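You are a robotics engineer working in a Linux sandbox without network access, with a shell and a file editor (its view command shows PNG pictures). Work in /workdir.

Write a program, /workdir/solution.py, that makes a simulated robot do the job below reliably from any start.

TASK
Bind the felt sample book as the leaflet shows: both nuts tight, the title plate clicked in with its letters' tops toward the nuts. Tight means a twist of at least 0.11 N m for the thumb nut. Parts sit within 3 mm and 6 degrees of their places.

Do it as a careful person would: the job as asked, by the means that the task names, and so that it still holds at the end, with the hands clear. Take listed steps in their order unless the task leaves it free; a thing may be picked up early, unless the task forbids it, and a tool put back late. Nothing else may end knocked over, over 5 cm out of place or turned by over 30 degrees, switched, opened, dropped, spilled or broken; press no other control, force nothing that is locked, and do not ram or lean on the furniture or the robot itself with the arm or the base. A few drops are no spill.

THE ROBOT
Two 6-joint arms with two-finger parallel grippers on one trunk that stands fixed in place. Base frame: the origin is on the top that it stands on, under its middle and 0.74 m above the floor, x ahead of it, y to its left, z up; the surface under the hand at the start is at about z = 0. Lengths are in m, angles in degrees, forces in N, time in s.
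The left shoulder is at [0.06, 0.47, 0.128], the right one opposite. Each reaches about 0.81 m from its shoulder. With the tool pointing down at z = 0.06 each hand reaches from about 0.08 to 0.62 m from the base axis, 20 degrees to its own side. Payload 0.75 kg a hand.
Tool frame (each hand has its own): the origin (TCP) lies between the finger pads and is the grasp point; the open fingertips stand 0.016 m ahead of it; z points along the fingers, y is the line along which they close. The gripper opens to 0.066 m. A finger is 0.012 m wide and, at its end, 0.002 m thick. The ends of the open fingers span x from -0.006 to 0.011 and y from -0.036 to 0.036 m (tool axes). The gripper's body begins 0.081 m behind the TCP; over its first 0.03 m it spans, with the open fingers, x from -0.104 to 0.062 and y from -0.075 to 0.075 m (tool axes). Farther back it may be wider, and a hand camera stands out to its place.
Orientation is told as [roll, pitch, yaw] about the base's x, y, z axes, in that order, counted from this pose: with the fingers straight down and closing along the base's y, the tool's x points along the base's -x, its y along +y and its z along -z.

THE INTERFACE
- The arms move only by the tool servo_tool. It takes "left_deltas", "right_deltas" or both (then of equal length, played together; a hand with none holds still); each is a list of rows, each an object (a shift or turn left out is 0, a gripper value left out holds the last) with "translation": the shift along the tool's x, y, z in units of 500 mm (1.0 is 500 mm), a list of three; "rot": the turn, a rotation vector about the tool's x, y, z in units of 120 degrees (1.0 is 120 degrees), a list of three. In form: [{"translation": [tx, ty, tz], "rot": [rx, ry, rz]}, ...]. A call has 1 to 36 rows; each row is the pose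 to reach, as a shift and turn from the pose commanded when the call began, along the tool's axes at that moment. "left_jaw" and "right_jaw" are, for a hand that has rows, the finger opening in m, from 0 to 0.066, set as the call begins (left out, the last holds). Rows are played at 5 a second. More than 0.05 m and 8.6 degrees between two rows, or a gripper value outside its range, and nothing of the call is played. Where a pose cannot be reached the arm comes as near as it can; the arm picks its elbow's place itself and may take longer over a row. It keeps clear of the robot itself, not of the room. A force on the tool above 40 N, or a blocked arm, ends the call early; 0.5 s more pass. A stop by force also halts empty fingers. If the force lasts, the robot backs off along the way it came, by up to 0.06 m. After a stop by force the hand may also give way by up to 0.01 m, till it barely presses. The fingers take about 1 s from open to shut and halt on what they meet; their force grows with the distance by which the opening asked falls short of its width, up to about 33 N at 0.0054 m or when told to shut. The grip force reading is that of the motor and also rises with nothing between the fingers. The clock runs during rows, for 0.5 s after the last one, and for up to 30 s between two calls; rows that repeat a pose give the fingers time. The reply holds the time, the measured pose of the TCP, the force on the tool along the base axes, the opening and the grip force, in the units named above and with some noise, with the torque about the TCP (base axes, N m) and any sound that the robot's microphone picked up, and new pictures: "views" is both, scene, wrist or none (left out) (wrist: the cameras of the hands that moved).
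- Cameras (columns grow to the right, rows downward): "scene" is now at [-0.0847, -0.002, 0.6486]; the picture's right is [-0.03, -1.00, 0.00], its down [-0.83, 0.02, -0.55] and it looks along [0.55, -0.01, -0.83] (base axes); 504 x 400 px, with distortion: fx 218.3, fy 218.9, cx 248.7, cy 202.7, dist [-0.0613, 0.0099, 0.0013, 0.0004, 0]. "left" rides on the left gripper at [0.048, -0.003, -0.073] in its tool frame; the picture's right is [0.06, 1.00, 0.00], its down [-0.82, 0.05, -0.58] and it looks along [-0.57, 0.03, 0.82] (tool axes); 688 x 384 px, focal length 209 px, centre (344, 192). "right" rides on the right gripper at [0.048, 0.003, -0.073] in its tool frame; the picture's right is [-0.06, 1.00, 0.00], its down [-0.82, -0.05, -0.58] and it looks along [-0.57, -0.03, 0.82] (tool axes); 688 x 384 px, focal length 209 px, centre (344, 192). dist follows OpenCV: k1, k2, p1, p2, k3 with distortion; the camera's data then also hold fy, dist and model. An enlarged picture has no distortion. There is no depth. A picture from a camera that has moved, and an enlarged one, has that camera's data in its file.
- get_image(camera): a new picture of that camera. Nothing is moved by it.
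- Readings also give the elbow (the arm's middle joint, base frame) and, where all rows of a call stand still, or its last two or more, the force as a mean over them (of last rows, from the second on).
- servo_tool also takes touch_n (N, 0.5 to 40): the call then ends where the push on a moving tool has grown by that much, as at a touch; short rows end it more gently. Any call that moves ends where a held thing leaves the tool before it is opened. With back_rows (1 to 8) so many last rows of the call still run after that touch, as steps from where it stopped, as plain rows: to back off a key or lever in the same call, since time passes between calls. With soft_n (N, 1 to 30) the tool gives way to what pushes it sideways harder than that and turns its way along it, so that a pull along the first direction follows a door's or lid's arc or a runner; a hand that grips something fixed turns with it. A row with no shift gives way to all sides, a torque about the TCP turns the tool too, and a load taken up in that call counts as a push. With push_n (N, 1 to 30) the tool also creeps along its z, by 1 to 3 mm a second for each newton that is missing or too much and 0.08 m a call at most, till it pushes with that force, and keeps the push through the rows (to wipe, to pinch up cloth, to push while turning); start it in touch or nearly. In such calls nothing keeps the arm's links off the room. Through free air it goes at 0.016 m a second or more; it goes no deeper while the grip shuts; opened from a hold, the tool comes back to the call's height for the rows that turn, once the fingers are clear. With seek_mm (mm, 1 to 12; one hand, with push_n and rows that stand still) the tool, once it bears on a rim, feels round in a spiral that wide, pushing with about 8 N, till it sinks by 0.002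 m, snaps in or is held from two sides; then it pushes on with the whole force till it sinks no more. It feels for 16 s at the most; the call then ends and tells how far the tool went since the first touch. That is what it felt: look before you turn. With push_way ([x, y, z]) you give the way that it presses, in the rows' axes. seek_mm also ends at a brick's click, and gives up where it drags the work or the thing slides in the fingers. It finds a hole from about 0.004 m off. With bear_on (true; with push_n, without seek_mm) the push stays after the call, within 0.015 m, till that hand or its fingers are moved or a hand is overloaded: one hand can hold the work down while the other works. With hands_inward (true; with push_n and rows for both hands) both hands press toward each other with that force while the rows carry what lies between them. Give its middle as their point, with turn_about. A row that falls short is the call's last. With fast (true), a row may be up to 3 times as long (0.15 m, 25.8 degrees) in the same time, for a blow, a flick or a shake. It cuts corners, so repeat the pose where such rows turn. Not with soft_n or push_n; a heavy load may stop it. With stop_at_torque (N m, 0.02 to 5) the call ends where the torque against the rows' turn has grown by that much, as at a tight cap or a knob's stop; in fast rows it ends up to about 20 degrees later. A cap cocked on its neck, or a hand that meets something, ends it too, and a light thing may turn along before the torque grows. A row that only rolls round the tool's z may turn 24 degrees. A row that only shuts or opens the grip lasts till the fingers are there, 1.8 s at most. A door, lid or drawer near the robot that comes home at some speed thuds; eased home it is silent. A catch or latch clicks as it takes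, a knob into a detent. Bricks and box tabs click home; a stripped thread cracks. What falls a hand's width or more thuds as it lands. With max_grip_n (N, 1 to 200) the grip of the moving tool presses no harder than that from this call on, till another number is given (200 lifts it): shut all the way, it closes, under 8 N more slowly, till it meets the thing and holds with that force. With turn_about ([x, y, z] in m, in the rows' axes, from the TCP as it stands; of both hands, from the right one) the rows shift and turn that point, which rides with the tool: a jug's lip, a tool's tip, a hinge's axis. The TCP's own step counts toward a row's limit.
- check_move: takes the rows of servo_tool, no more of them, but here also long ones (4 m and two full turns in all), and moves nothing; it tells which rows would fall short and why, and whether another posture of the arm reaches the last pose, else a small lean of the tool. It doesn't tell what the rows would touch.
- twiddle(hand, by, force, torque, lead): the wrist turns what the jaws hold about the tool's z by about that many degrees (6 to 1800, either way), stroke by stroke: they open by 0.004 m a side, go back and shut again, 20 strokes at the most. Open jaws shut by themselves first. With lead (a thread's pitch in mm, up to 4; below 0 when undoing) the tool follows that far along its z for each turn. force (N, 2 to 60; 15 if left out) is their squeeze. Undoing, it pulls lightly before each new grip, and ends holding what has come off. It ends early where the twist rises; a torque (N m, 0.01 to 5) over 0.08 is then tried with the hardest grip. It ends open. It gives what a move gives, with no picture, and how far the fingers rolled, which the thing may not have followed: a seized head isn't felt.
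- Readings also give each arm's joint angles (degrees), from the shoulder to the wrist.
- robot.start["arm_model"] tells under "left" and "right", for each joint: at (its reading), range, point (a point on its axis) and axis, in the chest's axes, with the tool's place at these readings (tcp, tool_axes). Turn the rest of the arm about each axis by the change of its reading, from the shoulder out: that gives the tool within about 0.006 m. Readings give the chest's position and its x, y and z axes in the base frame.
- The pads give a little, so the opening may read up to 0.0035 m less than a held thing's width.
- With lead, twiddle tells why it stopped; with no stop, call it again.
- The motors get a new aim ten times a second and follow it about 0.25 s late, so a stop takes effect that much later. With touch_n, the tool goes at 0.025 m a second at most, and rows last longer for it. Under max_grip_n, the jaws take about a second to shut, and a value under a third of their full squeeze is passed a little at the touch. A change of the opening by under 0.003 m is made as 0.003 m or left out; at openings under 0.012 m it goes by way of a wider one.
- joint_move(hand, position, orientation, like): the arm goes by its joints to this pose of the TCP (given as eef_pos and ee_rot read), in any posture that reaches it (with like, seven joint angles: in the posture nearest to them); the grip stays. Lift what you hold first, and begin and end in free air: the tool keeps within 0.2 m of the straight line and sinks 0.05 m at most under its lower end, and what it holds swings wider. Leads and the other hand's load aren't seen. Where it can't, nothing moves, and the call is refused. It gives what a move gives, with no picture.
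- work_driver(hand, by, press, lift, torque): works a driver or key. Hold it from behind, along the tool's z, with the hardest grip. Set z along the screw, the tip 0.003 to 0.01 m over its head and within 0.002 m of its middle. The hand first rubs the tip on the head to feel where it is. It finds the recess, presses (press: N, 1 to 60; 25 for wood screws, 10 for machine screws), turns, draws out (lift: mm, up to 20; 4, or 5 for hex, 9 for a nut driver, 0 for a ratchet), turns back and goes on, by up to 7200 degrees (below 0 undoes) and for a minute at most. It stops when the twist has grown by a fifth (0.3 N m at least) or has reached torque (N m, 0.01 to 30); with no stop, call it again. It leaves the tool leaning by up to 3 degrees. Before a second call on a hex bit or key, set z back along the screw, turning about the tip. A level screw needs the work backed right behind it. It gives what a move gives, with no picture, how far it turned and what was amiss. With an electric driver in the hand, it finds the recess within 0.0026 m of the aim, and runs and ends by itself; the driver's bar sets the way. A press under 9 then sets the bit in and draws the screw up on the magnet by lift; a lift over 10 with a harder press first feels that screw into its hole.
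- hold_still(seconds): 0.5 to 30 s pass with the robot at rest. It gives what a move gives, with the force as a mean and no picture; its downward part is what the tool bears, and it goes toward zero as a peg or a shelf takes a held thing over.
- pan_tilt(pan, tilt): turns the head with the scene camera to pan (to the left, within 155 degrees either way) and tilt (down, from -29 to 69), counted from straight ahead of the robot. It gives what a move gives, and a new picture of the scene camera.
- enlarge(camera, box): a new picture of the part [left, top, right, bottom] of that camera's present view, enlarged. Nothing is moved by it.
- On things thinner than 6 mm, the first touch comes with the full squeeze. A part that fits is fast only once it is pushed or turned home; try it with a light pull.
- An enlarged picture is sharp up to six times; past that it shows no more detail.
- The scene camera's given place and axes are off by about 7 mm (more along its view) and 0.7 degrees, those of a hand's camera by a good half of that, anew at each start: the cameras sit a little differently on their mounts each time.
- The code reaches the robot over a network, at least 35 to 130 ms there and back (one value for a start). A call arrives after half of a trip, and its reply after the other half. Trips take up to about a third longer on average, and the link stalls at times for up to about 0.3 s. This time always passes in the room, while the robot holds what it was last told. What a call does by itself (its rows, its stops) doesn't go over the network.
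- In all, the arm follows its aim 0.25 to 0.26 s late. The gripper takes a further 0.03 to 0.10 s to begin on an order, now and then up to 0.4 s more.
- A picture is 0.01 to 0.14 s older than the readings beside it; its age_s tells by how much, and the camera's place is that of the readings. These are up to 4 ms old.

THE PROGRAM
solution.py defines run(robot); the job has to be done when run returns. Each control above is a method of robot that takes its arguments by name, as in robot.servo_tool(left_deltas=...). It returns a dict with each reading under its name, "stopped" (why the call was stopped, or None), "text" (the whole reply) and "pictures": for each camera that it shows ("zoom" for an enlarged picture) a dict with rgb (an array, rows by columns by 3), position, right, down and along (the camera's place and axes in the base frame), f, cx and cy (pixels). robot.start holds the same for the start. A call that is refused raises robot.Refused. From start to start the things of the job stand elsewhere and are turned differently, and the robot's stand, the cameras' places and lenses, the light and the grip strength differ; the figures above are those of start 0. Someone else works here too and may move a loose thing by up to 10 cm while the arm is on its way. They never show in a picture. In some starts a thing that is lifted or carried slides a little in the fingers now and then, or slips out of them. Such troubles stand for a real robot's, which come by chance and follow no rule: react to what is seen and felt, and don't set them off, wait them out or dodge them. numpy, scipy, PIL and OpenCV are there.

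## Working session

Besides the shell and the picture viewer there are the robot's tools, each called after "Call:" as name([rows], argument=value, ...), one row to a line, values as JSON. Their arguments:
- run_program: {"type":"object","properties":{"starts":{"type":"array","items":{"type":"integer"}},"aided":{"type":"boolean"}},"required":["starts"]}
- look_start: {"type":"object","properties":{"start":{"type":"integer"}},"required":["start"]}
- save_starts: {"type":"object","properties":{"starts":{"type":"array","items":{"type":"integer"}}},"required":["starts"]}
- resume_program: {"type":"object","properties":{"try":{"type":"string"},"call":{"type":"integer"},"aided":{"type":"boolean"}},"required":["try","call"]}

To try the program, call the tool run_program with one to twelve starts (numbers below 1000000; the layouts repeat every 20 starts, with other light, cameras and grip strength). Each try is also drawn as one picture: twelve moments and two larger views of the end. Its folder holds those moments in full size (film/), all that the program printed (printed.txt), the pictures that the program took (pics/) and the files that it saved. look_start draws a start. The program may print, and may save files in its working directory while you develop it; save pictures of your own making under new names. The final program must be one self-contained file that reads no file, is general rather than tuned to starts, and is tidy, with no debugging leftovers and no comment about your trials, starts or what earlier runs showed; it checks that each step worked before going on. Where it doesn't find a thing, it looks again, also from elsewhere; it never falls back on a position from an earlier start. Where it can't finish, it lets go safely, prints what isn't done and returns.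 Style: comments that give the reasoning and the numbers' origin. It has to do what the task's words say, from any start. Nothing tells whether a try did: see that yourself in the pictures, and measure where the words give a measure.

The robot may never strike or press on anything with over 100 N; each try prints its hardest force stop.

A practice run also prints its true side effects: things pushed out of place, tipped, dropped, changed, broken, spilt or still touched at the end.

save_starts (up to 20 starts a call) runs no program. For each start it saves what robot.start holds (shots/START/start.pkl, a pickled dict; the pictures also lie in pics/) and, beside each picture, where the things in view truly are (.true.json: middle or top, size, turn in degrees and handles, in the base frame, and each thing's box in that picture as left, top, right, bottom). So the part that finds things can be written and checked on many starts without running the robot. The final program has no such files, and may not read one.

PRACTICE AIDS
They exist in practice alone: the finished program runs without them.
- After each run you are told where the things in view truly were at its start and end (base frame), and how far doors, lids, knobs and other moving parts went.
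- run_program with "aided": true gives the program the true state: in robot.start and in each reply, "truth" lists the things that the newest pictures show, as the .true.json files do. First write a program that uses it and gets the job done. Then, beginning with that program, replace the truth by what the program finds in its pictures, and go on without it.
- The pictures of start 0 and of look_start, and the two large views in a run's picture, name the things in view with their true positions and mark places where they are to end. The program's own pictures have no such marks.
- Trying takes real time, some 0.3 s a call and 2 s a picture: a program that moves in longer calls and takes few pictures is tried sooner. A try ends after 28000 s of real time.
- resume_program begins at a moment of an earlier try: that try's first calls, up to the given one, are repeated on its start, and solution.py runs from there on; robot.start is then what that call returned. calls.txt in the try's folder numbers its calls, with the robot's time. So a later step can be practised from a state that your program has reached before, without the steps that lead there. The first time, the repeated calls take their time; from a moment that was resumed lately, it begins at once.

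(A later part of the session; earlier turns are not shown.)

Call:
run_program(starts=[253,255,256,257,258,259,260,261,262,263,264,265])

```text
start 253: the program ran to its end; ended at 959 s after 754 calls; force stops 0; side effects: none; picture: runs/078_start253/film.png
truly, at the start (base frame, m): green sample leaf middle [0.275, 0.164, 0.022], turned -90.0 degrees; spacer strip middle [0.275, 0.325, 0.022], turned -90.0 degrees; blue sample leaf middle [0.455, -0.186, 0.022], turned -90.0 degrees; spacer strip middle [0.365, 0.325, 0.022], turned -90.0 degrees; red sample leaf middle [0.455, 0.164, 0.022], turned -90.0 degrees; spacer strip middle [0.455, 0.325, 0.022], turned -90.0 degrees; yellow sample leaf middle [0.275, -0.186, 0.022], turned -90.0 degrees; spacer strip middle [0.275, -0.345, 0.022], turned -90.0 degrees; pink sample leaf middle [0.365, 0.164, 0.022], turned -90.0 degrees; spacer strip middle [0.365, -0.345, 0.022], turned -90.0 degrees; front cover middle [0.365, -0.181, 0.023], turned -90.0 degrees; thumb nut middle [0.478, 0.058, 0.019], turned -97.0 degrees; thumb nut middle [0.361, -0.031, 0.019], turned -80.0 degrees; title plate middle [0.465, -0.01, 0.023], turned -90.0 degrees; back cover middle [0.305, -0.01, 0.033], turned -90.0 degrees; sample book kit board middle [0.365, -0.01, 0.01], turned -90.0 degrees
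truly, at the end (base frame, m): green sample leaf middle [0.304, -0.013, 0.019], turned -90.0 degrees; blue sample leaf middle [0.305, -0.012, 0.024], turned -90.0 degrees; red sample leaf middle [0.305, -0.013, 0.029], turned -90.0 degrees; yellow sample leaf middle [0.305, -0.012, 0.034], turned -90.0 degrees; pink sample leaf middle [0.304, -0.012, 0.039], turned -91.0 degrees; front cover middle [0.305, -0.008, 0.044], turned -90.0 degrees; thumb nut middle [0.322, 0.029, 0.051], turned -134.0 degrees; thumb nut middle [0.322, -0.051, 0.051], turned -44.0 degrees; title plate middle [0.296, -0.008, 0.048], turned -91.0 degrees; back cover middle [0.304, -0.011, 0.033], turned -90.0 degrees; sample book kit board middle [0.365, -0.01, 0.01], turned -90.0 degrees
The book is bound.
real 988 cpu 55

start 255: the program ran to its end; ended at 1006 s after 821 calls; force stops 0; side effects: none; picture: runs/078_start255/film.png
truly, at the start (base frame, m): green sample leaf middle [0.225, 0.214, 0.022], turned -90.0 degrees; spacer strip middle [0.225, 0.375, 0.022], turned -90.0 degrees; blue sample leaf middle [0.405, -0.136, 0.022], turned -90.0 degrees; spacer strip middle [0.315, 0.375, 0.022], turned -90.0 degrees; red sample leaf middle [0.405, 0.214, 0.022], turned -90.0 degrees; spacer strip middle [0.405, 0.375, 0.022], turned -90.0 degrees; yellow sample leaf middle [0.225, -0.136, 0.022], turned -90.0 degrees; spacer strip middle [0.225, -0.295, 0.022], turned -90.0 degrees; pink sample leaf middle [0.315, 0.214, 0.022], turned -90.0 degrees; spacer strip middle [0.315, -0.295, 0.022], turned -90.0 degrees; front cover middle [0.315, -0.131, 0.023], turned -90.0 degrees; thumb nut middle [0.361, 0.122, 0.019], turned -5.0 degrees; thumb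 nut middle [0.308, -0.005, 0.019], turned 48.0 degrees; title plate middle [0.415, 0.04, 0.023], turned -90.0 degrees; back cover middle [0.255, 0.04, 0.033], turned -90.0 degrees; sample book kit board middle [0.315, 0.04, 0.01], turned -90.0 degrees
truly, at the end (base frame, m): green sample leaf middle [0.255, 0.037, 0.019], turned -90.0 degrees; spacer strip middle [0.274, 0.039, 0.02], turned -90.0 degrees; blue sample leaf middle [0.255, 0.038, 0.024], turned -90.0 degrees; spacer strip middle [0.274, 0.039, 0.025], turned -90.0 degrees; red sample leaf middle [0.255, 0.037, 0.029], turned -90.0 degrees; spacer strip middle [0.273, 0.039, 0.03], turned -90.0 degrees; yellow sample leaf middle [0.255, 0.039, 0.034], turned -90.0 degrees; spacer strip middle [0.274, 0.04, 0.035], turned -90.0 degrees; pink sample leaf middle [0.254, 0.038, 0.039], turned -90.0 degrees; spacer strip middle [0.274, 0.039, 0.04], turned -90.0 degrees; front cover middle [0.256, 0.043, 0.044], turned -90.0 degrees; thumb nut middle [0.273, 0.079, 0.051], turned -71.0 degrees; thumb nut middle [0.273, -0.001, 0.051], turned 75.0 degrees; title plate middle [0.247, 0.044, 0.048], turned -90.0 degrees; back cover middle [0.255, 0.039, 0.033], turned -90.0 degrees; sample book kit board middle [0.315, 0.04, 0.01], turned -90.0 degrees
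title plate: it is not where it was
The book is bound.
real 1063 cpu 62

start 256: the program ran to its end; ended at 1053 s after 789 calls; force stops 0; side effects: none; picture: runs/078_start256/film.png
truly, at the start (base frame, m): green sample leaf middle [0.275, 0.164, 0.022], turned -90.0 degrees; spacer strip middle [0.275, 0.325, 0.022], turned -90.0 degrees; blue sample leaf middle [0.455, -0.186, 0.022], turned -90.0 degrees; spacer strip middle [0.365, 0.325, 0.022], turned -90.0 degrees; red sample leaf middle [0.455, 0.164, 0.022], turned -90.0 degrees; spacer strip middle [0.455, 0.325, 0.022], turned -90.0 degrees; yellow sample leaf middle [0.275, -0.186, 0.022], turned -90.0 degrees; spacer strip middle [0.275, -0.345, 0.022], turned -90.0 degrees; pink sample leaf middle [0.365, 0.164, 0.022], turned -90.0 degrees; spacer strip middle [0.365, -0.345, 0.022], turned -90.0 degrees; front cover middle [0.365, -0.181, 0.023], turned -90.0 degrees; thumb nut middle [0.367, -0.071, 0.019], turned -84.0 degrees; thumb nut middle [0.428, 0.046, 0.019], turned 131.0 degrees; title plate middle [0.465, -0.01, 0.023], turned -90.0 degrees; back cover middle [0.305, -0.01, 0.033], turned -90.0 degrees; sample book kit board middle [0.365, -0.01, 0.01], turned -90.0 degrees
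truly, at the end (base frame, m): green sample leaf middle [0.303, -0.011, 0.019], turned -90.0 degrees; blue sample leaf middle [0.303, -0.011, 0.024], turned -90.0 degrees; red sample leaf middle [0.303, -0.011, 0.029], turned -90.0 degrees; yellow sample leaf middle [0.303, -0.012, 0.034], turned -90.0 degrees; pink sample leaf middle [0.304, -0.012, 0.039], turned -90.0 degrees; front cover middle [0.305, -0.006, 0.044], turned -90.0 degrees; thumb nut middle [0.322, 0.03, 0.051], turned -133.0 degrees; thumb nut middle [0.322, -0.05, 0.051], turned 178.0 degrees; title plate middle [0.296, -0.007, 0.048], turned -90.0 degrees; back cover middle [0.304, -0.01, 0.033], turned -90.0 degrees; sample book kit board middle [0.365, -0.01, 0.01], turned -90.0 degrees
thumb nut: it is not where it was
The book is bound.
real 1086 cpu 59

start 257: the program ran to its end; ended at 1222 s after 936 calls; force stops 1, the hardest at 40 N; side effects: none; picture: runs/078_start257/film.png
truly, at the start (base frame, m): green sample leaf middle [0.275, 0.114, 0.022], turned -90.0 degrees; spacer strip middle [0.275, 0.275, 0.022], turned -90.0 degrees; blue sample leaf middle [0.455, -0.236, 0.022], turned -90.0 degrees; spacer strip middle [0.365, 0.275, 0.022], turned -90.0 degrees; red sample leaf middle [0.455, 0.114, 0.022], turned -90.0 degrees; spacer strip middle [0.455, 0.275, 0.022], turned -90.0 degrees; yellow sample leaf middle [0.275, -0.236, 0.022], turned -90.0 degrees; spacer strip middle [0.275, -0.395, 0.022], turned -90.0 degrees; pink sample leaf middle [0.365, 0.114, 0.022], turned -90.0 degrees; spacer strip middle [0.365, -0.395, 0.022], turned -90.0 degrees; front cover middle [0.365, -0.231, 0.023], turned -90.0 degrees; thumb nut middle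 [0.432, -0.141, 0.019], turned 155.0 degrees; thumb nut middle [0.422, -0.062, 0.019], turned 122.0 degrees; title plate middle [0.465, -0.06, 0.023], turned -90.0 degrees; back cover middle [0.305, -0.06, 0.033], turned -90.0 degrees; sample book kit board middle [0.365, -0.06, 0.01], turned -90.0 degrees
truly, at the end (base frame, m): green sample leaf middle [0.304, -0.061, 0.019], turned -90.0 degrees; spacer strip middle [0.322, -0.06, 0.02], turned -90.0 degrees; blue sample leaf middle [0.304, -0.062, 0.024], turned -90.0 degrees; spacer strip middle [0.323, -0.06, 0.025], turned -90.0 degrees; red sample leaf middle [0.305, -0.062, 0.029], turned -90.0 degrees; spacer strip middle [0.322, -0.06, 0.03], turned -90.0 degrees; yellow sample leaf middle [0.304, -0.062, 0.034], turned -90.0 degrees; spacer strip middle [0.322, -0.061, 0.035], turned -90.0 degrees; pink sample leaf middle [0.304, -0.062, 0.039], turned -90.0 degrees; spacer strip middle [0.323, -0.061, 0.04], turned -90.0 degrees; front cover middle [0.305, -0.057, 0.044], turned -90.0 degrees; thumb nut middle [0.322, -0.021, 0.051], turned 141.0 degrees; thumb nut middle [0.322, -0.101, 0.051], turned 93.0 degrees; title plate middle [0.296, -0.057, 0.048], turned -90.0 degrees; back cover middle [0.304, -0.061, 0.033], turned -90.0 degrees; sample book kit board middle [0.365, -0.06, 0.01], turned -90.0 degrees
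spacer 5: stopped in row 3 (right hand): the force on the tool passed its limit at 40 N (the readings are from after the stop); the commanded pose is now the measured one
front cover: it catches on the posts
title plate: it is not where it was
The book is bound.
real 1266 cpu 79

start 258: the program ran to its end; ended at 1172 s after 923 calls; force stops 0; side effects: none; picture: runs/078_start258/film.png
truly, at the start (base frame, m): green sample leaf middle [0.275, 0.214, 0.022], turned -90.0 degrees; spacer strip middle [0.275, 0.375, 0.022], turned -90.0 degrees; blue sample leaf middle [0.455, -0.136, 0.022], turned -90.0 degrees; spacer strip middle [0.365, 0.375, 0.022], turned -90.0 degrees; red sample leaf middle [0.455, 0.214, 0.022], turned -90.0 degrees; spacer strip middle [0.455, 0.375, 0.022], turned -90.0 degrees; yellow sample leaf middle [0.275, -0.136, 0.022], turned -90.0 degrees; spacer strip middle [0.275, -0.295, 0.022], turned -90.0 degrees; pink sample leaf middle [0.365, 0.214, 0.022], turned -90.0 degrees; spacer strip middle [0.365, -0.295, 0.022], turned -90.0 degrees; front cover middle [0.365, -0.131, 0.023], turned -90.0 degrees; thumb nut middle [0.383, 0.104, 0.019], turned 139.0 degrees; thumb nut middle [0.421, 0.053, 0.019], turned 126.0 degrees; title plate middle [0.465, 0.04, 0.023], turned -90.0 degrees; back cover middle [0.305, 0.04, 0.033], turned -90.0 degrees; sample book kit board middle [0.365, 0.04, 0.01], turned -90.0 degrees
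truly, at the end (base frame, m): green sample leaf middle [0.304, 0.038, 0.019], turned -90.0 degrees; spacer strip middle [0.323, 0.039, 0.02], turned -90.0 degrees; blue sample leaf middle [0.304, 0.039, 0.024], turned -90.0 degrees; spacer strip middle [0.322, 0.039, 0.025], turned -90.0 degrees; red sample leaf middle [0.304, 0.038, 0.029], turned -90.0 degrees; spacer strip middle [0.323, 0.039, 0.03], turned -90.0 degrees; yellow sample leaf middle [0.304, 0.039, 0.034], turned -90.0 degrees; spacer strip middle [0.323, 0.039, 0.035], turned -90.0 degrees; pink sample leaf middle [0.304, 0.038, 0.039], turned -90.0 degrees; spacer strip middle [0.322, 0.039, 0.04], turned -90.0 degrees; front cover middle [0.304, 0.043, 0.044], turned -90.0 degrees; thumb nut middle [0.322, 0.0, 0.051], turned 97.0 degrees; thumb nut middle [0.322, 0.08, 0.051], turned 72.0 degrees; title plate middle [0.295, 0.043, 0.048], turned -89.0 degrees; back cover middle [0.304, 0.04, 0.033], turned -90.0 degrees; sample book kit board middle [0.365, 0.04, 0.01], turned -90.0 degrees
blue leaf: stopped in row 14 (right hand): the held thing left the tool; the commanded pose is now the measured one
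blue leaf: it lay badly and has been moved
The book is bound.
real 1236 cpu 77

start 259: the program ran to its end; ended at 948 s after 772 calls; force stops 0; side effects: none; picture: runs/078_start259/film.png
truly, at the start (base frame, m): green sample leaf middle [0.275, 0.164, 0.022], turned -90.0 degrees; spacer strip middle [0.275, 0.325, 0.022], turned -90.0 degrees; blue sample leaf middle [0.455, -0.186, 0.022], turned -90.0 degrees; spacer strip middle [0.365, 0.325, 0.022], turned -90.0 degrees; red sample leaf middle [0.455, 0.164, 0.022], turned -90.0 degrees; spacer strip middle [0.455, 0.325, 0.022], turned -90.0 degrees; yellow sample leaf middle [0.275, -0.186, 0.022], turned -90.0 degrees; spacer strip middle [0.275, -0.345, 0.022], turned -90.0 degrees; pink sample leaf middle [0.365, 0.164, 0.022], turned -90.0 degrees; spacer strip middle [0.365, -0.345, 0.022], turned -90.0 degrees; front cover middle [0.365, -0.181, 0.023], turned -90.0 degrees; thumb nut middle [0.369, -0.013, 0.019], turned -135.0 degrees; thumb nut middle [0.493, 0.044, 0.019], turned -7.0 degrees; title plate middle [0.465, -0.01, 0.023], turned -90.0 degrees; back cover middle [0.305, -0.01, 0.033], turned -90.0 degrees; sample book kit board middle [0.365, -0.01, 0.01], turned -90.0 degrees
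truly, at the end (base frame, m): green sample leaf middle [0.304, -0.011, 0.019], turned -90.0 degrees; blue sample leaf middle [0.304, -0.011, 0.024], turned -90.0 degrees; red sample leaf middle [0.304, -0.011, 0.029], turned -90.0 degrees; yellow sample leaf middle [0.304, -0.011, 0.034], turned -90.0 degrees; pink sample leaf middle [0.304, -0.011, 0.039], turned -90.0 degrees; front cover middle [0.304, -0.006, 0.044], turned -89.0 degrees; thumb nut middle [0.322, -0.05, 0.051], turned 165.0 degrees; thumb nut middle [0.322, 0.03, 0.051], turned -54.0 degrees; title plate middle [0.295, -0.006, 0.048], turned -90.0 degrees; back cover middle [0.304, -0.01, 0.033], turned -90.0 degrees; sample book kit board middle [0.365, -0.01, 0.01], turned -90.0 degrees
The book is bound.
real 1040 cpu 56

start 260: the program ran to its end; ended at 1229 s after 1007 calls; force stops 0; side effects: none; picture: runs/078_start260/film.png
truly, at the start (base frame, m): green sample leaf middle [0.275, 0.164, 0.022], turned -90.0 degrees; spacer strip middle [0.275, 0.325, 0.022], turned -90.0 degrees; blue sample leaf middle [0.455, -0.186, 0.022], turned -90.0 degrees; spacer strip middle [0.365, 0.325, 0.022], turned -90.0 degrees; red sample leaf middle [0.455, 0.164, 0.022], turned -90.0 degrees; spacer strip middle [0.455, 0.325, 0.022], turned -90.0 degrees; yellow sample leaf middle [0.275, -0.186, 0.022], turned -90.0 degrees; spacer strip middle [0.275, -0.345, 0.022], turned -90.0 degrees; pink sample leaf middle [0.365, 0.164, 0.022], turned -90.0 degrees; spacer strip middle [0.365, -0.345, 0.022], turned -90.0 degrees; front cover middle [0.365, -0.181, 0.023], turned -90.0 degrees; thumb nut middle [0.43, 0.059, 0.019], turned 75.0 degrees; thumb nut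 middle [0.388, 0.02, 0.019], turned -176.0 degrees; title plate middle [0.465, -0.01, 0.023], turned -90.0 degrees; back cover middle [0.305, -0.01, 0.033], turned -90.0 degrees; sample book kit board middle [0.365, -0.01, 0.01], turned -90.0 degrees
truly, at the end (base frame, m): green sample leaf middle [0.305, -0.014, 0.019], turned -90.0 degrees; spacer strip middle [0.323, -0.013, 0.02], turned -90.0 degrees; blue sample leaf middle [0.305, -0.014, 0.024], turned -90.0 degrees; spacer strip middle [0.323, -0.013, 0.025], turned -90.0 degrees; red sample leaf middle [0.305, -0.014, 0.029], turned -90.0 degrees; spacer strip middle [0.323, -0.012, 0.03], turned -90.0 degrees; yellow sample leaf middle [0.305, -0.014, 0.034], turned -90.0 degrees; spacer strip middle [0.322, -0.012, 0.035], turned -90.0 degrees; pink sample leaf middle [0.304, -0.014, 0.039], turned -90.0 degrees; spacer strip middle [0.323, -0.013, 0.04], turned -90.0 degrees; front cover middle [0.304, -0.009, 0.044], turned -90.0 degrees; thumb nut middle [0.323, -0.052, 0.051], turned 25.0 degrees; thumb nut middle [0.323, 0.028, 0.051], turned -165.0 degrees; title plate middle [0.295, -0.009, 0.048], turned -90.0 degrees; back cover middle [0.305, -0.012, 0.033], turned -90.0 degrees; sample book kit board middle [0.365, -0.011, 0.01], turned -90.0 degrees
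red leaf: it catches on the posts
The book is bound.
real 1224 cpu 70

start 261: the program ran to its end; ended at 948 s after 733 calls; force stops 0; side effects: none; picture: runs/078_start261/film.png
truly, at the start (base frame, m): green sample leaf middle [0.275, 0.164, 0.022], turned -90.0 degrees; spacer strip middle [0.275, 0.325, 0.022], turned -90.0 degrees; blue sample leaf middle [0.455, -0.186, 0.022], turned -90.0 degrees; spacer strip middle [0.365, 0.325, 0.022], turned -90.0 degrees; red sample leaf middle [0.455, 0.164, 0.022], turned -90.0 degrees; spacer strip middle [0.455, 0.325, 0.022], turned -90.0 degrees; yellow sample leaf middle [0.275, -0.186, 0.022], turned -90.0 degrees; spacer strip middle [0.275, -0.345, 0.022], turned -90.0 degrees; pink sample leaf middle [0.365, 0.164, 0.022], turned -90.0 degrees; spacer strip middle [0.365, -0.345, 0.022], turned -90.0 degrees; front cover middle [0.365, -0.181, 0.023], turned -90.0 degrees; thumb nut middle [0.47, 0.05, 0.019], turned 125.0 degrees; thumb nut middle [0.456, -0.071, 0.019], turned 67.0 degrees; title plate middle [0.465, -0.01, 0.023], turned -90.0 degrees; back cover middle [0.305, -0.01, 0.033], turned -90.0 degrees; sample book kit board middle [0.365, -0.01, 0.01], turned -90.0 degrees
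truly, at the end (base frame, m): green sample leaf middle [0.304, -0.011, 0.019], turned -90.0 degrees; blue sample leaf middle [0.305, -0.011, 0.024], turned -90.0 degrees; red sample leaf middle [0.304, -0.011, 0.029], turned -90.0 degrees; yellow sample leaf middle [0.305, -0.012, 0.034], turned -90.0 degrees; pink sample leaf middle [0.304, -0.013, 0.039], turned -90.0 degrees; spacer strip middle [0.322, -0.011, 0.04], turned -90.0 degrees; front cover middle [0.304, -0.006, 0.044], turned -91.0 degrees; thumb nut middle [0.322, 0.029, 0.051], turned 71.0 degrees; thumb nut middle [0.322, -0.051, 0.051], turned 35.0 degrees; title plate middle [0.295, -0.006, 0.048], turned -91.0 degrees; back cover middle [0.304, -0.011, 0.033], turned -90.0 degrees; sample book kit board middle [0.365, -0.01, 0.01], turned -90.0 degrees
The book is bound.
real 1015 cpu 52

start 262: the program ran to its end; ended at 1123 s after 851 calls; force stops 0; side effects: none; picture: runs/078_start262/film.png
truly, at the start (base frame, m): green sample leaf middle [0.275, 0.164, 0.022], turned -90.0 degrees; spacer strip middle [0.275, 0.325, 0.022], turned -90.0 degrees; blue sample leaf middle [0.455, -0.186, 0.022], turned -90.0 degrees; spacer strip middle [0.365, 0.325, 0.022], turned -90.0 degrees; red sample leaf middle [0.455, 0.164, 0.022], turned -90.0 degrees; spacer strip middle [0.455, 0.325, 0.022], turned -90.0 degrees; yellow sample leaf middle [0.275, -0.186, 0.022], turned -90.0 degrees; spacer strip middle [0.275, -0.345, 0.022], turned -90.0 degrees; pink sample leaf middle [0.365, 0.164, 0.022], turned -90.0 degrees; spacer strip middle [0.365, -0.345, 0.022], turned -90.0 degrees; front cover middle [0.365, -0.181, 0.023], turned -90.0 degrees; thumb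 nut middle [0.388, -0.089, 0.019], turned 163.0 degrees; thumb nut middle [0.395, -0.013, 0.019], turned 69.0 degrees; title plate middle [0.465, -0.01, 0.023], turned -90.0 degrees; back cover middle [0.305, -0.01, 0.033], turned -90.0 degrees; sample book kit board middle [0.365, -0.01, 0.01], turned -90.0 degrees
truly, at the end (base frame, m): green sample leaf middle [0.304, -0.011, 0.019], turned -90.0 degrees; blue sample leaf middle [0.304, -0.011, 0.024], turned -90.0 degrees; red sample leaf middle [0.304, -0.011, 0.029], turned -91.0 degrees; yellow sample leaf middle [0.304, -0.011, 0.034], turned -90.0 degrees; pink sample leaf middle [0.304, -0.011, 0.039], turned -90.0 degrees; spacer strip middle [0.323, -0.01, 0.04], turned -91.0 degrees; front cover middle [0.304, -0.006, 0.044], turned -91.0 degrees; thumb nut middle [0.322, -0.05, 0.051], turned 137.0 degrees; thumb nut middle [0.323, 0.03, 0.051], turned 107.0 degrees; title plate middle [0.295, -0.006, 0.048], turned -91.0 degrees; back cover middle [0.304, -0.01, 0.033], turned -90.0 degrees; sample book kit board middle [0.365, -0.01, 0.01], turned -90.0 degrees
thumb nut: it does not lie in its seat
thumb nut: it lay tipped and has been turned
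The book is bound.
real 1115 cpu 84

start 263: the program ran to its end; ended at 958 s after 716 calls; force stops 0; side effects: none; picture: runs/078_start263/film.png
truly, at the start (base frame, m): green sample leaf middle [0.275, 0.164, 0.022], turned -90.0 degrees; spacer strip middle [0.275, 0.325, 0.022], turned -90.0 degrees; blue sample leaf middle [0.455, -0.186, 0.022], turned -90.0 degrees; spacer strip middle [0.365, 0.325, 0.022], turned -90.0 degrees; red sample leaf middle [0.455, 0.164, 0.022], turned -90.0 degrees; spacer strip middle [0.455, 0.325, 0.022], turned -90.0 degrees; yellow sample leaf middle [0.275, -0.186, 0.022], turned -90.0 degrees; spacer strip middle [0.275, -0.345, 0.022], turned -90.0 degrees; pink sample leaf middle [0.365, 0.164, 0.022], turned -90.0 degrees; spacer strip middle [0.365, -0.345, 0.022], turned -90.0 degrees; front cover middle [0.365, -0.181, 0.023], turned -90.0 degrees; thumb nut middle [0.49, 0.051, 0.019], turned 110.0 degrees; thumb nut middle [0.377, -0.03, 0.019], turned -80.0 degrees; title plate middle [0.465, -0.01, 0.023], turned -90.0 degrees; back cover middle [0.305, -0.01, 0.033], turned -90.0 degrees; sample book kit board middle [0.365, -0.01, 0.01], turned -90.0 degrees
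truly, at the end (base frame, m): green sample leaf middle [0.304, -0.013, 0.019], turned -90.0 degrees; blue sample leaf middle [0.304, -0.012, 0.024], turned -90.0 degrees; red sample leaf middle [0.305, -0.013, 0.029], turned -90.0 degrees; yellow sample leaf middle [0.304, -0.013, 0.034], turned -90.0 degrees; pink sample leaf middle [0.305, -0.012, 0.039], turned -91.0 degrees; front cover middle [0.304, -0.007, 0.044], turned -90.0 degrees; thumb nut middle [0.322, 0.029, 0.051], turned 63.0 degrees; thumb nut middle [0.322, -0.051, 0.051], turned -98.0 degrees; title plate middle [0.295, -0.007, 0.048], turned -91.0 degrees; back cover middle [0.304, -0.011, 0.033], turned -90.0 degrees; sample book kit board middle [0.365, -0.01, 0.01], turned -90.0 degrees
The book is bound.
real 1011 cpu 55

start 264: the program ran to its end; ended at 1063 s after 856 calls; force stops 0; side effects: none; picture: runs/078_start264/film.png
truly, at the start (base frame, m): green sample leaf middle [0.275, 0.214, 0.022], turned -90.0 degrees; spacer strip middle [0.275, 0.375, 0.022], turned -90.0 degrees; blue sample leaf middle [0.455, -0.136, 0.022], turned -90.0 degrees; spacer strip middle [0.365, 0.375, 0.022], turned -90.0 degrees; red sample leaf middle [0.455, 0.214, 0.022], turned -90.0 degrees; spacer strip middle [0.455, 0.375, 0.022], turned -90.0 degrees; yellow sample leaf middle [0.275, -0.136, 0.022], turned -90.0 degrees; spacer strip middle [0.275, -0.295, 0.022], turned -90.0 degrees; pink sample leaf middle [0.365, 0.214, 0.022], turned -90.0 degrees; spacer strip middle [0.365, -0.295, 0.022], turned -90.0 degrees; front cover middle [0.365, -0.131, 0.023], turned -90.0 degrees; thumb nut middle [0.503, 0.069, 0.019], turned 41.0 degrees; thumb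 nut middle [0.361, 0.05, 0.019], turned 50.0 degrees; title plate middle [0.465, 0.04, 0.023], turned -90.0 degrees; back cover middle [0.305, 0.04, 0.033], turned -90.0 degrees; sample book kit board middle [0.365, 0.04, 0.01], turned -90.0 degrees
truly, at the end (base frame, m): green sample leaf middle [0.304, 0.04, 0.019], turned -91.0 degrees; spacer strip middle [0.322, 0.041, 0.02], turned -91.0 degrees; blue sample leaf middle [0.305, 0.04, 0.024], turned -91.0 degrees; spacer strip middle [0.323, 0.04, 0.025], turned -90.0 degrees; red sample leaf middle [0.305, 0.039, 0.029], turned -90.0 degrees; spacer strip middle [0.323, 0.041, 0.03], turned -90.0 degrees; yellow sample leaf middle [0.304, 0.039, 0.034], turned -91.0 degrees; spacer strip middle [0.322, 0.04, 0.035], turned -91.0 degrees; pink sample leaf middle [0.304, 0.038, 0.039], turned -91.0 degrees; spacer strip middle [0.323, 0.04, 0.04], turned -91.0 degrees; front cover middle [0.304, 0.044, 0.044], turned -91.0 degrees; thumb nut middle [0.323, 0.08, 0.051], turned -23.0 degrees; thumb nut middle [0.322, 0.0, 0.051], turned -38.0 degrees; title plate middle [0.295, 0.045, 0.048], turned -90.0 degrees; back cover middle [0.305, 0.041, 0.033], turned -91.0 degrees; sample book kit board middle [0.365, 0.04, 0.01], turned -90.0 degrees
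spacer 3: stopped in row 16 (left hand): the held thing left the tool; the commanded pose is now the measured one
The book is bound.
real 1107 cpu 69

start 265: the program ran to its end; ended at 958 s after 736 calls; force stops 0; side effects: none; picture: runs/078_start265/film.png
truly, at the start (base frame, m): green sample leaf middle [0.275, 0.164, 0.022], turned -90.0 degrees; spacer strip middle [0.275, 0.325, 0.022], turned -90.0 degrees; blue sample leaf middle [0.455, -0.186, 0.022], turned -90.0 degrees; spacer strip middle [0.365, 0.325, 0.022], turned -90.0 degrees; red sample leaf middle [0.455, 0.164, 0.022], turned -90.0 degrees; spacer strip middle [0.455, 0.325, 0.022], turned -90.0 degrees; yellow sample leaf middle [0.275, -0.186, 0.022], turned -90.0 degrees; spacer strip middle [0.275, -0.345, 0.022], turned -90.0 degrees; pink sample leaf middle [0.365, 0.164, 0.022], turned -90.0 degrees; spacer strip middle [0.365, -0.345, 0.022], turned -90.0 degrees; front cover middle [0.365, -0.181, 0.023], turned -90.0 degrees; thumb nut middle [0.383, 0.006, 0.019], turned 89.0 degrees; thumb nut middle [0.465, -0.081, 0.019], turned 46.0 degrees; title plate middle [0.465, -0.01, 0.023], turned -90.0 degrees; back cover middle [0.305, -0.01, 0.033], turned -90.0 degrees; sample book kit board middle [0.365, -0.01, 0.01], turned -90.0 degrees
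truly, at the end (base frame, m): green sample leaf middle [0.305, -0.012, 0.019], turned -90.0 degrees; blue sample leaf middle [0.305, -0.011, 0.024], turned -90.0 degrees; red sample leaf middle [0.304, -0.011, 0.029], turned -90.0 degrees; yellow sample leaf middle [0.305, -0.012, 0.034], turned -90.0 degrees; pink sample leaf middle [0.304, -0.012, 0.039], turned -90.0 degrees; front cover middle [0.305, -0.007, 0.044], turned -90.0 degrees; thumb nut middle [0.323, 0.029, 0.051], turned 101.0 degrees; thumb nut middle [0.323, -0.051, 0.051], turned 33.0 degrees; title plate middle [0.296, -0.006, 0.048], turned -91.0 degrees; back cover middle [0.305, -0.011, 0.033], turned -90.0 degrees; sample book kit board middle [0.365, -0.01, 0.01], turned -90.0 degrees
The book is bound.
real 977 cpu 52
```

```bash
cd /workdir; f=runs/078_start257/trace.txt; n=$(grep -n "== spacer 5" $f | cut -d: -f1); sed -n "$n,+150p" $f | cut -c1-190
```

```text
== spacer 5
  look 58 call 328 right blur 1.2 met 0.90 of 434 back cover:5/5 thumb nut:4/7 thumb nut:1/4
  shut 0.0148 [   0.36    3.89   -0.18 1000.  ]
  look 59 call 334 right blur 1.4 met 0.94 of 555 back cover:9/10 spacer 5:128/145 thumb nut:57/67 thumb nut:0/0
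  look 60 call 336 right blur 0.8 met 0.92 of 593 back cover:9/9 spacer 5:133/160 thumb nut:70/82 thumb nut:0/0
   back moved [ 0.14  0.06 -0.02 -0.   -0.02 -0.08] grip [ 0.06 -0.06 -0.12 -0.49  0.    0.17]
   beside [-12.66   2.58   9.27   0.13   0.3    0.  ] [1.5, 1.2, 1.2]
   aligned [ 0.41  0.1   2.91 -0.19  0.22 -0.04] [0.8, 0.7, -1.0]
   engaged [-1.21 -0.07 -4.08 -0.69  0.9   0.04] [-1.3, -0.3, 0.2]
  look 61 call 342 right blur 0.7 met 0.83 of 580 back cover:8/10 spacer 5:97/150 thumb nut:64/83 thumb nut:0/0
   back moved [ 0.05  0.18 -0.02  0.   -0.04  0.03] grip [-0.05  0.02  0.04 -0.14  0.06 -0.01]
   seen [-0.78 -0.11 -4.49 -0.76  0.92 -0.02] [-1.3, -0.3, 0.2]
   centred [ 0.46  0.48 -4.01 -0.46  0.79  0.06] [0.9, 0.2, 1.3]
  STOPPED 344 servo_tool stopped in row 3 (right hand): the force on the tool passed its limit at 40 N (the readings are from after the stop); the commanded pose is now the measured one
spacer 5: stopped in row 3 (right hand): the force on the tool passed its limit at 40 N (the readings are from after the stop); the commanded pose is now the measured one
  look 62 call 363 right blur 1.4 met 0.93 of 318 back cover:4/5 thumb nut:0/0 thumb nut:0/0
  candidate [ 366.5  -405.67   20.  ]
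  look 63 call 365 right blur 1.7 met 0.83 of 116 back cover:0/0 thumb nut:0/0 thumb nut:0/0
  ways [(135, 0), (132, 0), (129, 1), (129, 1), (129, 0), (128, 1), (128, 0), (126, 1)] [ 366.19 -405.48   19.9 ]
  look 64 call 367 right blur 1.9 met 0.89 of 655 back cover:62/82 thumb nut:0/0 thumb nut:62/73
  look 65 call 369 right blur 1.1 met 0.94 of 441 back cover:4/4 thumb nut:2/7 thumb nut:2/4
  shut 0.0148 [  -0.18    3.15    0.39 1000.  ]
  look 66 call 375 right blur 1.5 met 0.94 of 573 back cover:12/13 spacer 5:141/152 thumb nut:66/78 thumb nut:0/0
   back moved [ 0.28  0.34  0.    0.02 -0.02  0.05] grip [ 0.51  0.33 -0.52 -0.73 -0.03  0.12]
   beside [-14.06   0.24   7.14  -0.15   0.53  -0.01] [-1.4, -1.8, -0.3]
   aligned [ 0.29  0.52  3.24 -0.02  0.2   0.14] [-0.1, 0.9, 0.1]
   engaged [-0.24 -0.38 -4.03 -0.67  0.63  0.04] [0.4, 0.1, 0.1]
  look 67 call 379 right blur 0.8 met 0.88 of 588 back cover:3/4 spacer 5:90/144 thumb nut:71/85 thumb nut:0/0
   back moved [ 0.24  0.39 -0.   -0.01 -0.03  0.17] grip [-0.02 -0.04  0.06 -0.22  0.1   0.1 ]
   seen [-0.17 -0.39 -4.11 -0.75  0.76 -0.21] [0.4, 0.1, 0.1]
   centred [ 0.35  0.46 -3.9  -0.55  0.73 -0.12] [-0.4, -1.0, 4.4]
   ledge [ -0.66  -0.8  -13.25  -1.41   1.39  -0.16] [-2.7, -3.1, -0.9]
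  look 68 call 386 right blur 0.9 met 0.94 of 633 back cover:44/68 thumb nut:69/70 thumb nut:0/0
  lies True 1.00 [-0.05 -0.26 -0.03 -0.11 -0.02 -0.15]
CHECKPOINT 386 spacer 5
== front cover
  look 69 call 388 right blur 0.9 met 0.94 of 578 back cover:2/4 thumb nut:5/12 thumb nut:4/9
  shut 0.0507 [ -17.63    3.13    1.25 1000.  ]
  look 70 call 394 right blur 1.3 met 0.94 of 722 back cover:11/16 front cover:282/286 thumb nut:58/75 thumb nut:0/0
  look 71 call 396 right blur 0.7 met 0.93 of 646 back cover:11/20 front cover:293/297 thumb nut:57/73 thumb nut:0/0
   back moved [ 0.05 -0.07  0.   -0.01 -0.01 -0.09] grip [ 0.03  0.01 -0.03  0.12  0.01  0.01]
   beside [-20.23   2.1    6.63   0.19  -0.33   0.02] [2.0, 2.2, -0.5]
   aligned [ 0.47  0.68  3.67 -0.12  0.05 -0.  ] [-0.1, 0.2, -0.2]
   engaged [-1.16 -1.27 -5.63 -1.26  0.84  0.06] [-1.5, -2.9, -1.8]
  look 72 call 401 right blur 0.8 met 0.94 of 525 back cover:10/11 front cover:269/278 thumb nut:63/77 thumb nut:0/0
   back moved [-0.01 -0.07  0.    0.    0.01 -0.11] grip [-0.01  0.02  0.08 -0.2  -0.02  0.01]
   seen [-0.87 -1.08 -6.   -1.28  0.87  0.14] [-1.5, -2.9, -1.8]
   centred [ 0.22  0.11 -5.75 -0.89  0.71  0.22] [-2.1, -2.6, -1.5]
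   ledge [ -0.18  -0.8  -10.45  -1.5    1.07   0.19] [-2.2, -3.1, -0.8]
   ledge [ -0.17   0.02 -10.45  -1.3    1.04   0.02] [0.4, 0.3, 0.5]
  look 73 call 406 right blur 0.5 met 0.89 of 567 back cover:5/10 front cover:278/284 thumb nut:61/75 thumb nut:0/0
   back moved [-0.07  0.06  0.01  0.   -0.    0.21] grip [ 0.02 -0.02  0.02 -0.05 -0.    0.04]
   centred [ 0.63  0.73 -7.54 -0.98  0.78 -0.17] [2.6, 3.6, -0.7]
   ledge [  0.32  -0.34 -10.92  -1.49   1.13  -0.14] [-1.5, -2.0, 4.3]
   ledge [  0.47   0.18 -10.79  -1.43   1.01   0.06] [-1.2, -0.6, 1.7]
  look 74 call 411 right blur 0.5 met 0.85 of 593 back cover:10/16 front cover:266/286 thumb nut:60/81 thumb nut:0/0
   back moved [ 0.16 -0.12  0.01  0.    0.   -0.14] grip [ 0.01  0.   -0.01 -0.01 -0.01 -0.  ]
   centred [ 0.41  0.96 -8.33 -0.99  0.79 -0.12] [2.5, 3.3, -1.1]
   ledge [  0.58   0.63 -10.76  -1.19   0.87  -0.03] [1.4, 3.9, 3.0]
   ledge [  0.16   0.25 -10.87  -1.31   0.96   0.19] [-2.1, -3.3, 1.1]
  look 75 call 416 right blur 0.4 met 0.91 of 550 back cover:8/14 front cover:276/282 thumb nut:62/79 thumb nut:0/0
   back moved [-0.06  0.29  0.01  0.01  0.01  0.09] grip [-0.02 -0.   -0.02  0.08  0.02  0.  ]
   centred [ 0.26  0.11 -7.92 -1.12  0.59 -0.26] [1.4, 2.5, -0.6]
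   ledge [ -0.19  -0.63 -10.77  -1.53   0.82   0.02] [0.2, 0.3, 1.0]
   ledge [  0.17  -0.24 -10.7   -1.48   0.59  -0.04] [0.9, 1.2, 1.0]
  look 76 call 426 right blur 0.4 met 0.89 of 576 back cover:12/14 front cover:279/283 thumb nut:60/78 thumb nut:0/0
   back moved [0.29 0.06 0.01 0.01 0.   0.31] grip [-0.03 -0.01  0.04 -0.07  0.15 -0.01]
   centred [-0.2   0.31 -6.59 -1.03  0.67 -0.13] [1.3, 0.9, -1.2]
   ledge [ -0.27  -0.18 -10.65  -1.37   0.87  -0.12] [-0.8, -1.4, 1.2]
   ledge [ -0.27  -0.17 -10.75  -1.36   0.88  -0.08] [0.8, 0.2, 0.7]
  look 77 call 433 right blur 0.5 met 0.88 of 589 back cover:9/10 front cover:286/293 thumb nut:62/83 thumb nut:0/0
   back moved [ 0.09  0.18 -0.    0.    0.   -0.03] grip [ 0.01  0.01  0.05 -0.14  0.01 -0.01]
   centred [ 0.55  0.57 -7.83 -0.98  0.58 -0.16] [2.9, 4.4, -0.1]
   ledge [ -0.59  -0.53 -10.97  -1.41   1.04  -0.04] [-0.7, -1.8, -0.3]
   ledge [ -0.19  -0.03 -10.87  -1.37   1.01  -0.05] [-1.5, -3.2, -1.2]
  look 78 call 437 right blur 0.4 met 0.88 of 581 back cover:9/9 front cover:283/288 thumb nut:62/82 thumb nut:0/0
   back moved [ 0.12  0.1   0.   -0.    0.   -0.02] grip [ 0.    0.    0.02 -0.04 -0.02  0.01]
   centred [ 0.54  0.54 -8.16 -1.05  0.67 -0.14] [3.5, 4.5, -1.6]
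   ledge [ -0.82  -0.89 -10.59  -1.44   1.07  -0.05] [-2.3, -3.2, -0.1]
   ledge [ -0.72  -0.88 -10.59  -1.45   1.08  -0.05] [-0.6, -1.1, -1.1]
  look 79 call 441 right blur 0.4 met 0.88 of 586 back cover:5/7 front cover:284/290 thumb nut:63/84 thumb nut:0/0
   back moved [-0.13  0.09 -0.   -0.01 -0.   -0.01] grip [ 0.01  0.   -0.04  0.08  0.01 -0.01]
   centred [ 0.41  0.28 -5.   -0.69  0.66 -0.16] [1.1, 0.6, -0.4]
   ledge [ -1.16  -0.72 -10.56  -1.31   1.23  -0.15] [-1.2, -1.5, -1.3]
   ledge [ -0.12   0.22 -10.13  -1.17   1.07  -0.17] [-0.3, -1.2, 1.0]
  look 80 call 454 right blur 0.5 met 0.88 of 588 back cover:13/14 front cover:278/282 thumb nut:61/83 thumb nut:0/0
   back moved [-0.    0.11  0.01  0.    0.    0.13] grip [-0.    0.    0.01 -0.02 -0.    0.01]
   centred [ 0.68  0.2  -6.75 -0.81  0.44 -0.14] [-0.3, -0.2, -1.3]
   ledge [ -0.01  -0.67 -10.93  -1.37   0.78  -0.07] [-1.4, -2.3, 0.2]
   ledge [  0.1   -0.56 -10.73  -1.37   0.77  -0.07] [-1.4, -1.8, -0.2]
  look 81 call 460 right blur 0.4 met 0.88 of 592 back cover:11/12 front cover:280/292 thumb nut:63/82 thumb nut:0/0
   back moved [ 0.29 -0.33  0.    0.02  0.   -0.1 ] grip [-0.   -0.01 -0.01  0.05  0.01  0.01]
   centred [-0.09  0.01 -6.84 -1.1   0.54  0.  ] [2.5, 4.3, -1.3]
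   ledge [ -0.26  -0.75 -10.6   -1.61   0.81   0.05] [-1.6, -2.9, 0.7]
   ledge [  0.15   0.17 -10.88  -1.44   0.72  -0.06] [-1.9, -0.4, 0.7]
  look 82 call 466 right blur 0.4 met 0.90 of 578 back cover:10/11 front cover:285/289 thumb nut:63/83 thumb nut:0/0
   back moved [-0.31 -0.22  0.01  0.01 -0.    0.26] grip [-0.    0.    0.01 -0.07 -0.01 -0.01]
front cover: it catches on the posts
  look 83 call 476 right blur 1.0 met 0.91 of 492 back cover:2/7 thumb nut:0/0 thumb nut:17/17
  candidate [ 366.55 -243.82   20.  ]
  look 84 call 478 right blur 0.8 met 0.89 of 364 back cover:1/3 thumb nut:0/0 thumb nut:17/17
  ways [(157, 0), (148, 0), (148, 0), (147, 0), (147, 0), (147, 0), (147, 0), (146, 0)] [ 383.84 -244.45   19.96]
  look 85 call 480 right blur 1.7 met 0.86 of 712 back cover:56/76 thumb nut:0/0 thumb nut:62/73
  look 86 call 482 right blur 1.0 met 0.95 of 591 back cover:3/4 thumb nut:7/14 thumb nut:14/16
  shut 0.0507 [ -16.88    3.95    2.06 1000.  ]
  look 87 call 488 right blur 1.3 met 0.88 of 640 back cover:3/17 front cover:278/284 thumb nut:58/74 thumb nut:0/0
   back moved [ 0.23 -0.13  0.01  0.    0.    0.12] grip [-0.07  0.33 -0.13 -0.05 -0.01 -0.29]
   beside [-23.33  -0.04   7.25  -0.13   0.05  -0.08] [-1.8, -2.8, -2.8]
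   aligned [ 0.03  0.5   1.4  -0.12  0.29 -0.03] [1.6, 1.4, -1.0]
   engaged [-1.55 -0.55 -6.25 -1.09  0.9   0.2 ] [-1.9, -1.1, -1.1]
  look 88 call 496 right blur 0.9 met 0.93 of 522 back cover:9/10 front cover:252/261 thumb nut:59/81 thumb nut:0/0
   back moved [-0.    0.52  0.01 -0.02  0.01 -0.28] grip [ 0.04  0.01  0.07 -0.34 -0.04  0.08]
   seen [-1.08 -0.94 -6.59 -1.04  1.06  0.44] [-1.9, -1.1, -1.1]
   centred [ 0.28  0.23 -6.03 -0.61  0.95 -0.12] [0.6, 1.0, 0.3]
   ledge [ -0.45  -0.63 -11.72  -1.29   1.37   0.04] [-2.9, -2.8, -0.3]
  look 89 call 501 right blur 0.9 met 0.99 of 556 back cover:15/15 thumb nut:67/71 thumb nut:0/0
  lies True 0.95 [ 0.06 -0.36 -0.62 -0.01 -0.75  0.04]
CHECKPOINT 501 front cover
== thumb nut
  look 90 call 503 right blur 1.0 met 0.98 of 386 back cover:17/17 thumb nut:49/50 thumb nut:76/81
  shut 0.0164 [   2.96    3.14    4.67 1000.  ]
  look 91 call 519 right blur 1.4 met 0.91 of 579 back cover:37/43 thumb nut:66/79 thumb nut:65/71
  look 92 call 521 right blur 0.7 met 0.92 of 554 back cover:35/41 thumb nut:67/80 thumb nut:50/57
   back moved [ 0.02 -0.09 -0.03  0.01 -0.    0.03] grip [ 0.19  0.01 -0.31 -0.11  0.23 -0.04]
   beside [ 7.23 11.25  7.31 -0.05  0.13  0.12] [1.1, 2.6, -0.6]
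   aligned [ 0.53  0.5   2.23 -0.15  0.06 -0.03] [1.3, 1.3, -0.1]
   engaged [-0.16  0.3  -2.92 -0.6   0.39 -1.22] [-0.5, -0.8, 5.3]
  look 93 call 528 right blur 0.9 met 0.87 of 450 back cover:24/35 thumb nut:64/92 thumb nut:11/22
   back moved [-0.07 -0.01 -0.05  0.03  0.    0.17] grip [ 0.52  0.1  -0.27 -0.55 -1.26  0.05]
   seen [-0.32 -0.21 -2.68  0.66 -0.01 -1.48] [-0.5, -0.8, 5.3]
  look 94 call 531 right blur 0.9 met 0.87 of 575 back cover:22/38 thumb nut:72/97 thumb nut:59/68
  lies True 0.79 [-0.19 -0.13  1.9   0.34 -0.53 -0.01]
CHECKPOINT 531 nut on
  look 95 call 533 right blur 1.0 met 0.92 of 369 back cover:27/35 thumb nut:46/53 thumb nut:0/0
  look 96 call 536 right blur 0.4 met 0.96 of 549 back cover:32/41 thumb nut:38/46 thumb nut:66/66
  look 97 call 539 right blur 0.5 met 0.89 of 452 back cover:35/50 thumb nut:37/51 thumb nut:0/0
  look 98 call 542 right blur 0.4 met 0.96 of 444 back cover:0/0 thumb nut:33/47 thumb nut:0/0
   friction [-0.01  0.01 -0.01 -0.01  0.01  0.02] [-0.08  0.38  0.13 -0.16  0.07  0.02]
  look 99 call 544 right blur 0.4 met 0.95 of 366 back cover:25/33 thumb nut:50/52 thumb nut:0/0
   stroke nut -3.5 miss [-0.27 -0.26 -0.51] went [ 0.4  -0.5  -0.51] 0.0156 [ 0.06  0.03  0.01  0.01 -0.06  0.02  0.01  0.03  0.03]
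  look 100 call 559 right blur 0.5 met 0.87 of 319 back cover:10/10 thumb nut:50/63 thumb nut:0/0
   stroke nut -3.7 miss [ 1.38  0.41 -0.08] went [ 0.09 -0.56 -0.58] 0.0156 [ 0.07  0.01  0.08  0.03  0.04  0.03  0.04 -0.    0.02  0.02  0.03  0.03  0.  ]
  look 101 call 577 right blur 0.4 met 0.83 of 327 back cover:8/9 thumb nut:48/61 thumb nut:0/0
   stroke nut -4.1 miss [ 0.69 -0.55 -0.24] went [-0.54 -0.25 -0.7 ] 0.0164 [0.05 0.01 0.05 0.04 0.02 0.05 0.03 0.02 0.01]
  look 102 call 591 right blur 0.3 met 0.83 of 323 back cover:10/10 thumb nut:50/62 thumb nut:0/0
   stroke nut -4.7 miss [ 0.25 -0.44 -0.91] went [-2.24  0.42 -0.88] 0.0156 [ 0.04  0.02  0.04  0.06 -0.02  0.02  0.02 -0.01 -0.  ]
  look 103 call 605 right blur 0.3 met 0.83 of 304 back cover:9/9 thumb nut:52/60 thumb nut:0/0
   stroke nut -5.5 miss [-0.98 -0.77 -1.04] went [-2.66  0.02 -0.4 ] 0.0156 [ 0.04  0.03  0.    0.05  0.04 -0.03]
  look 104 call 616 right blur 0.3 met 0.79 of 326 back cover:8/10 thumb nut:49/61 thumb nut:0/0
   stroke nut -5.6 miss [ 1.29 -0.42 -0.7 ] went [ 0.59 -0.94 -0.8 ] 0.016 [-0.    0.06  0.06  0.03  0.04  0.06  0.08  0.03  0.07 -0.03  0.01  0.03  0.04]
  look 105 call 634 right blur 0.3 met 0.86 of 311 back cover:12/12 thumb nut:52/59 thumb nut:0/0
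```

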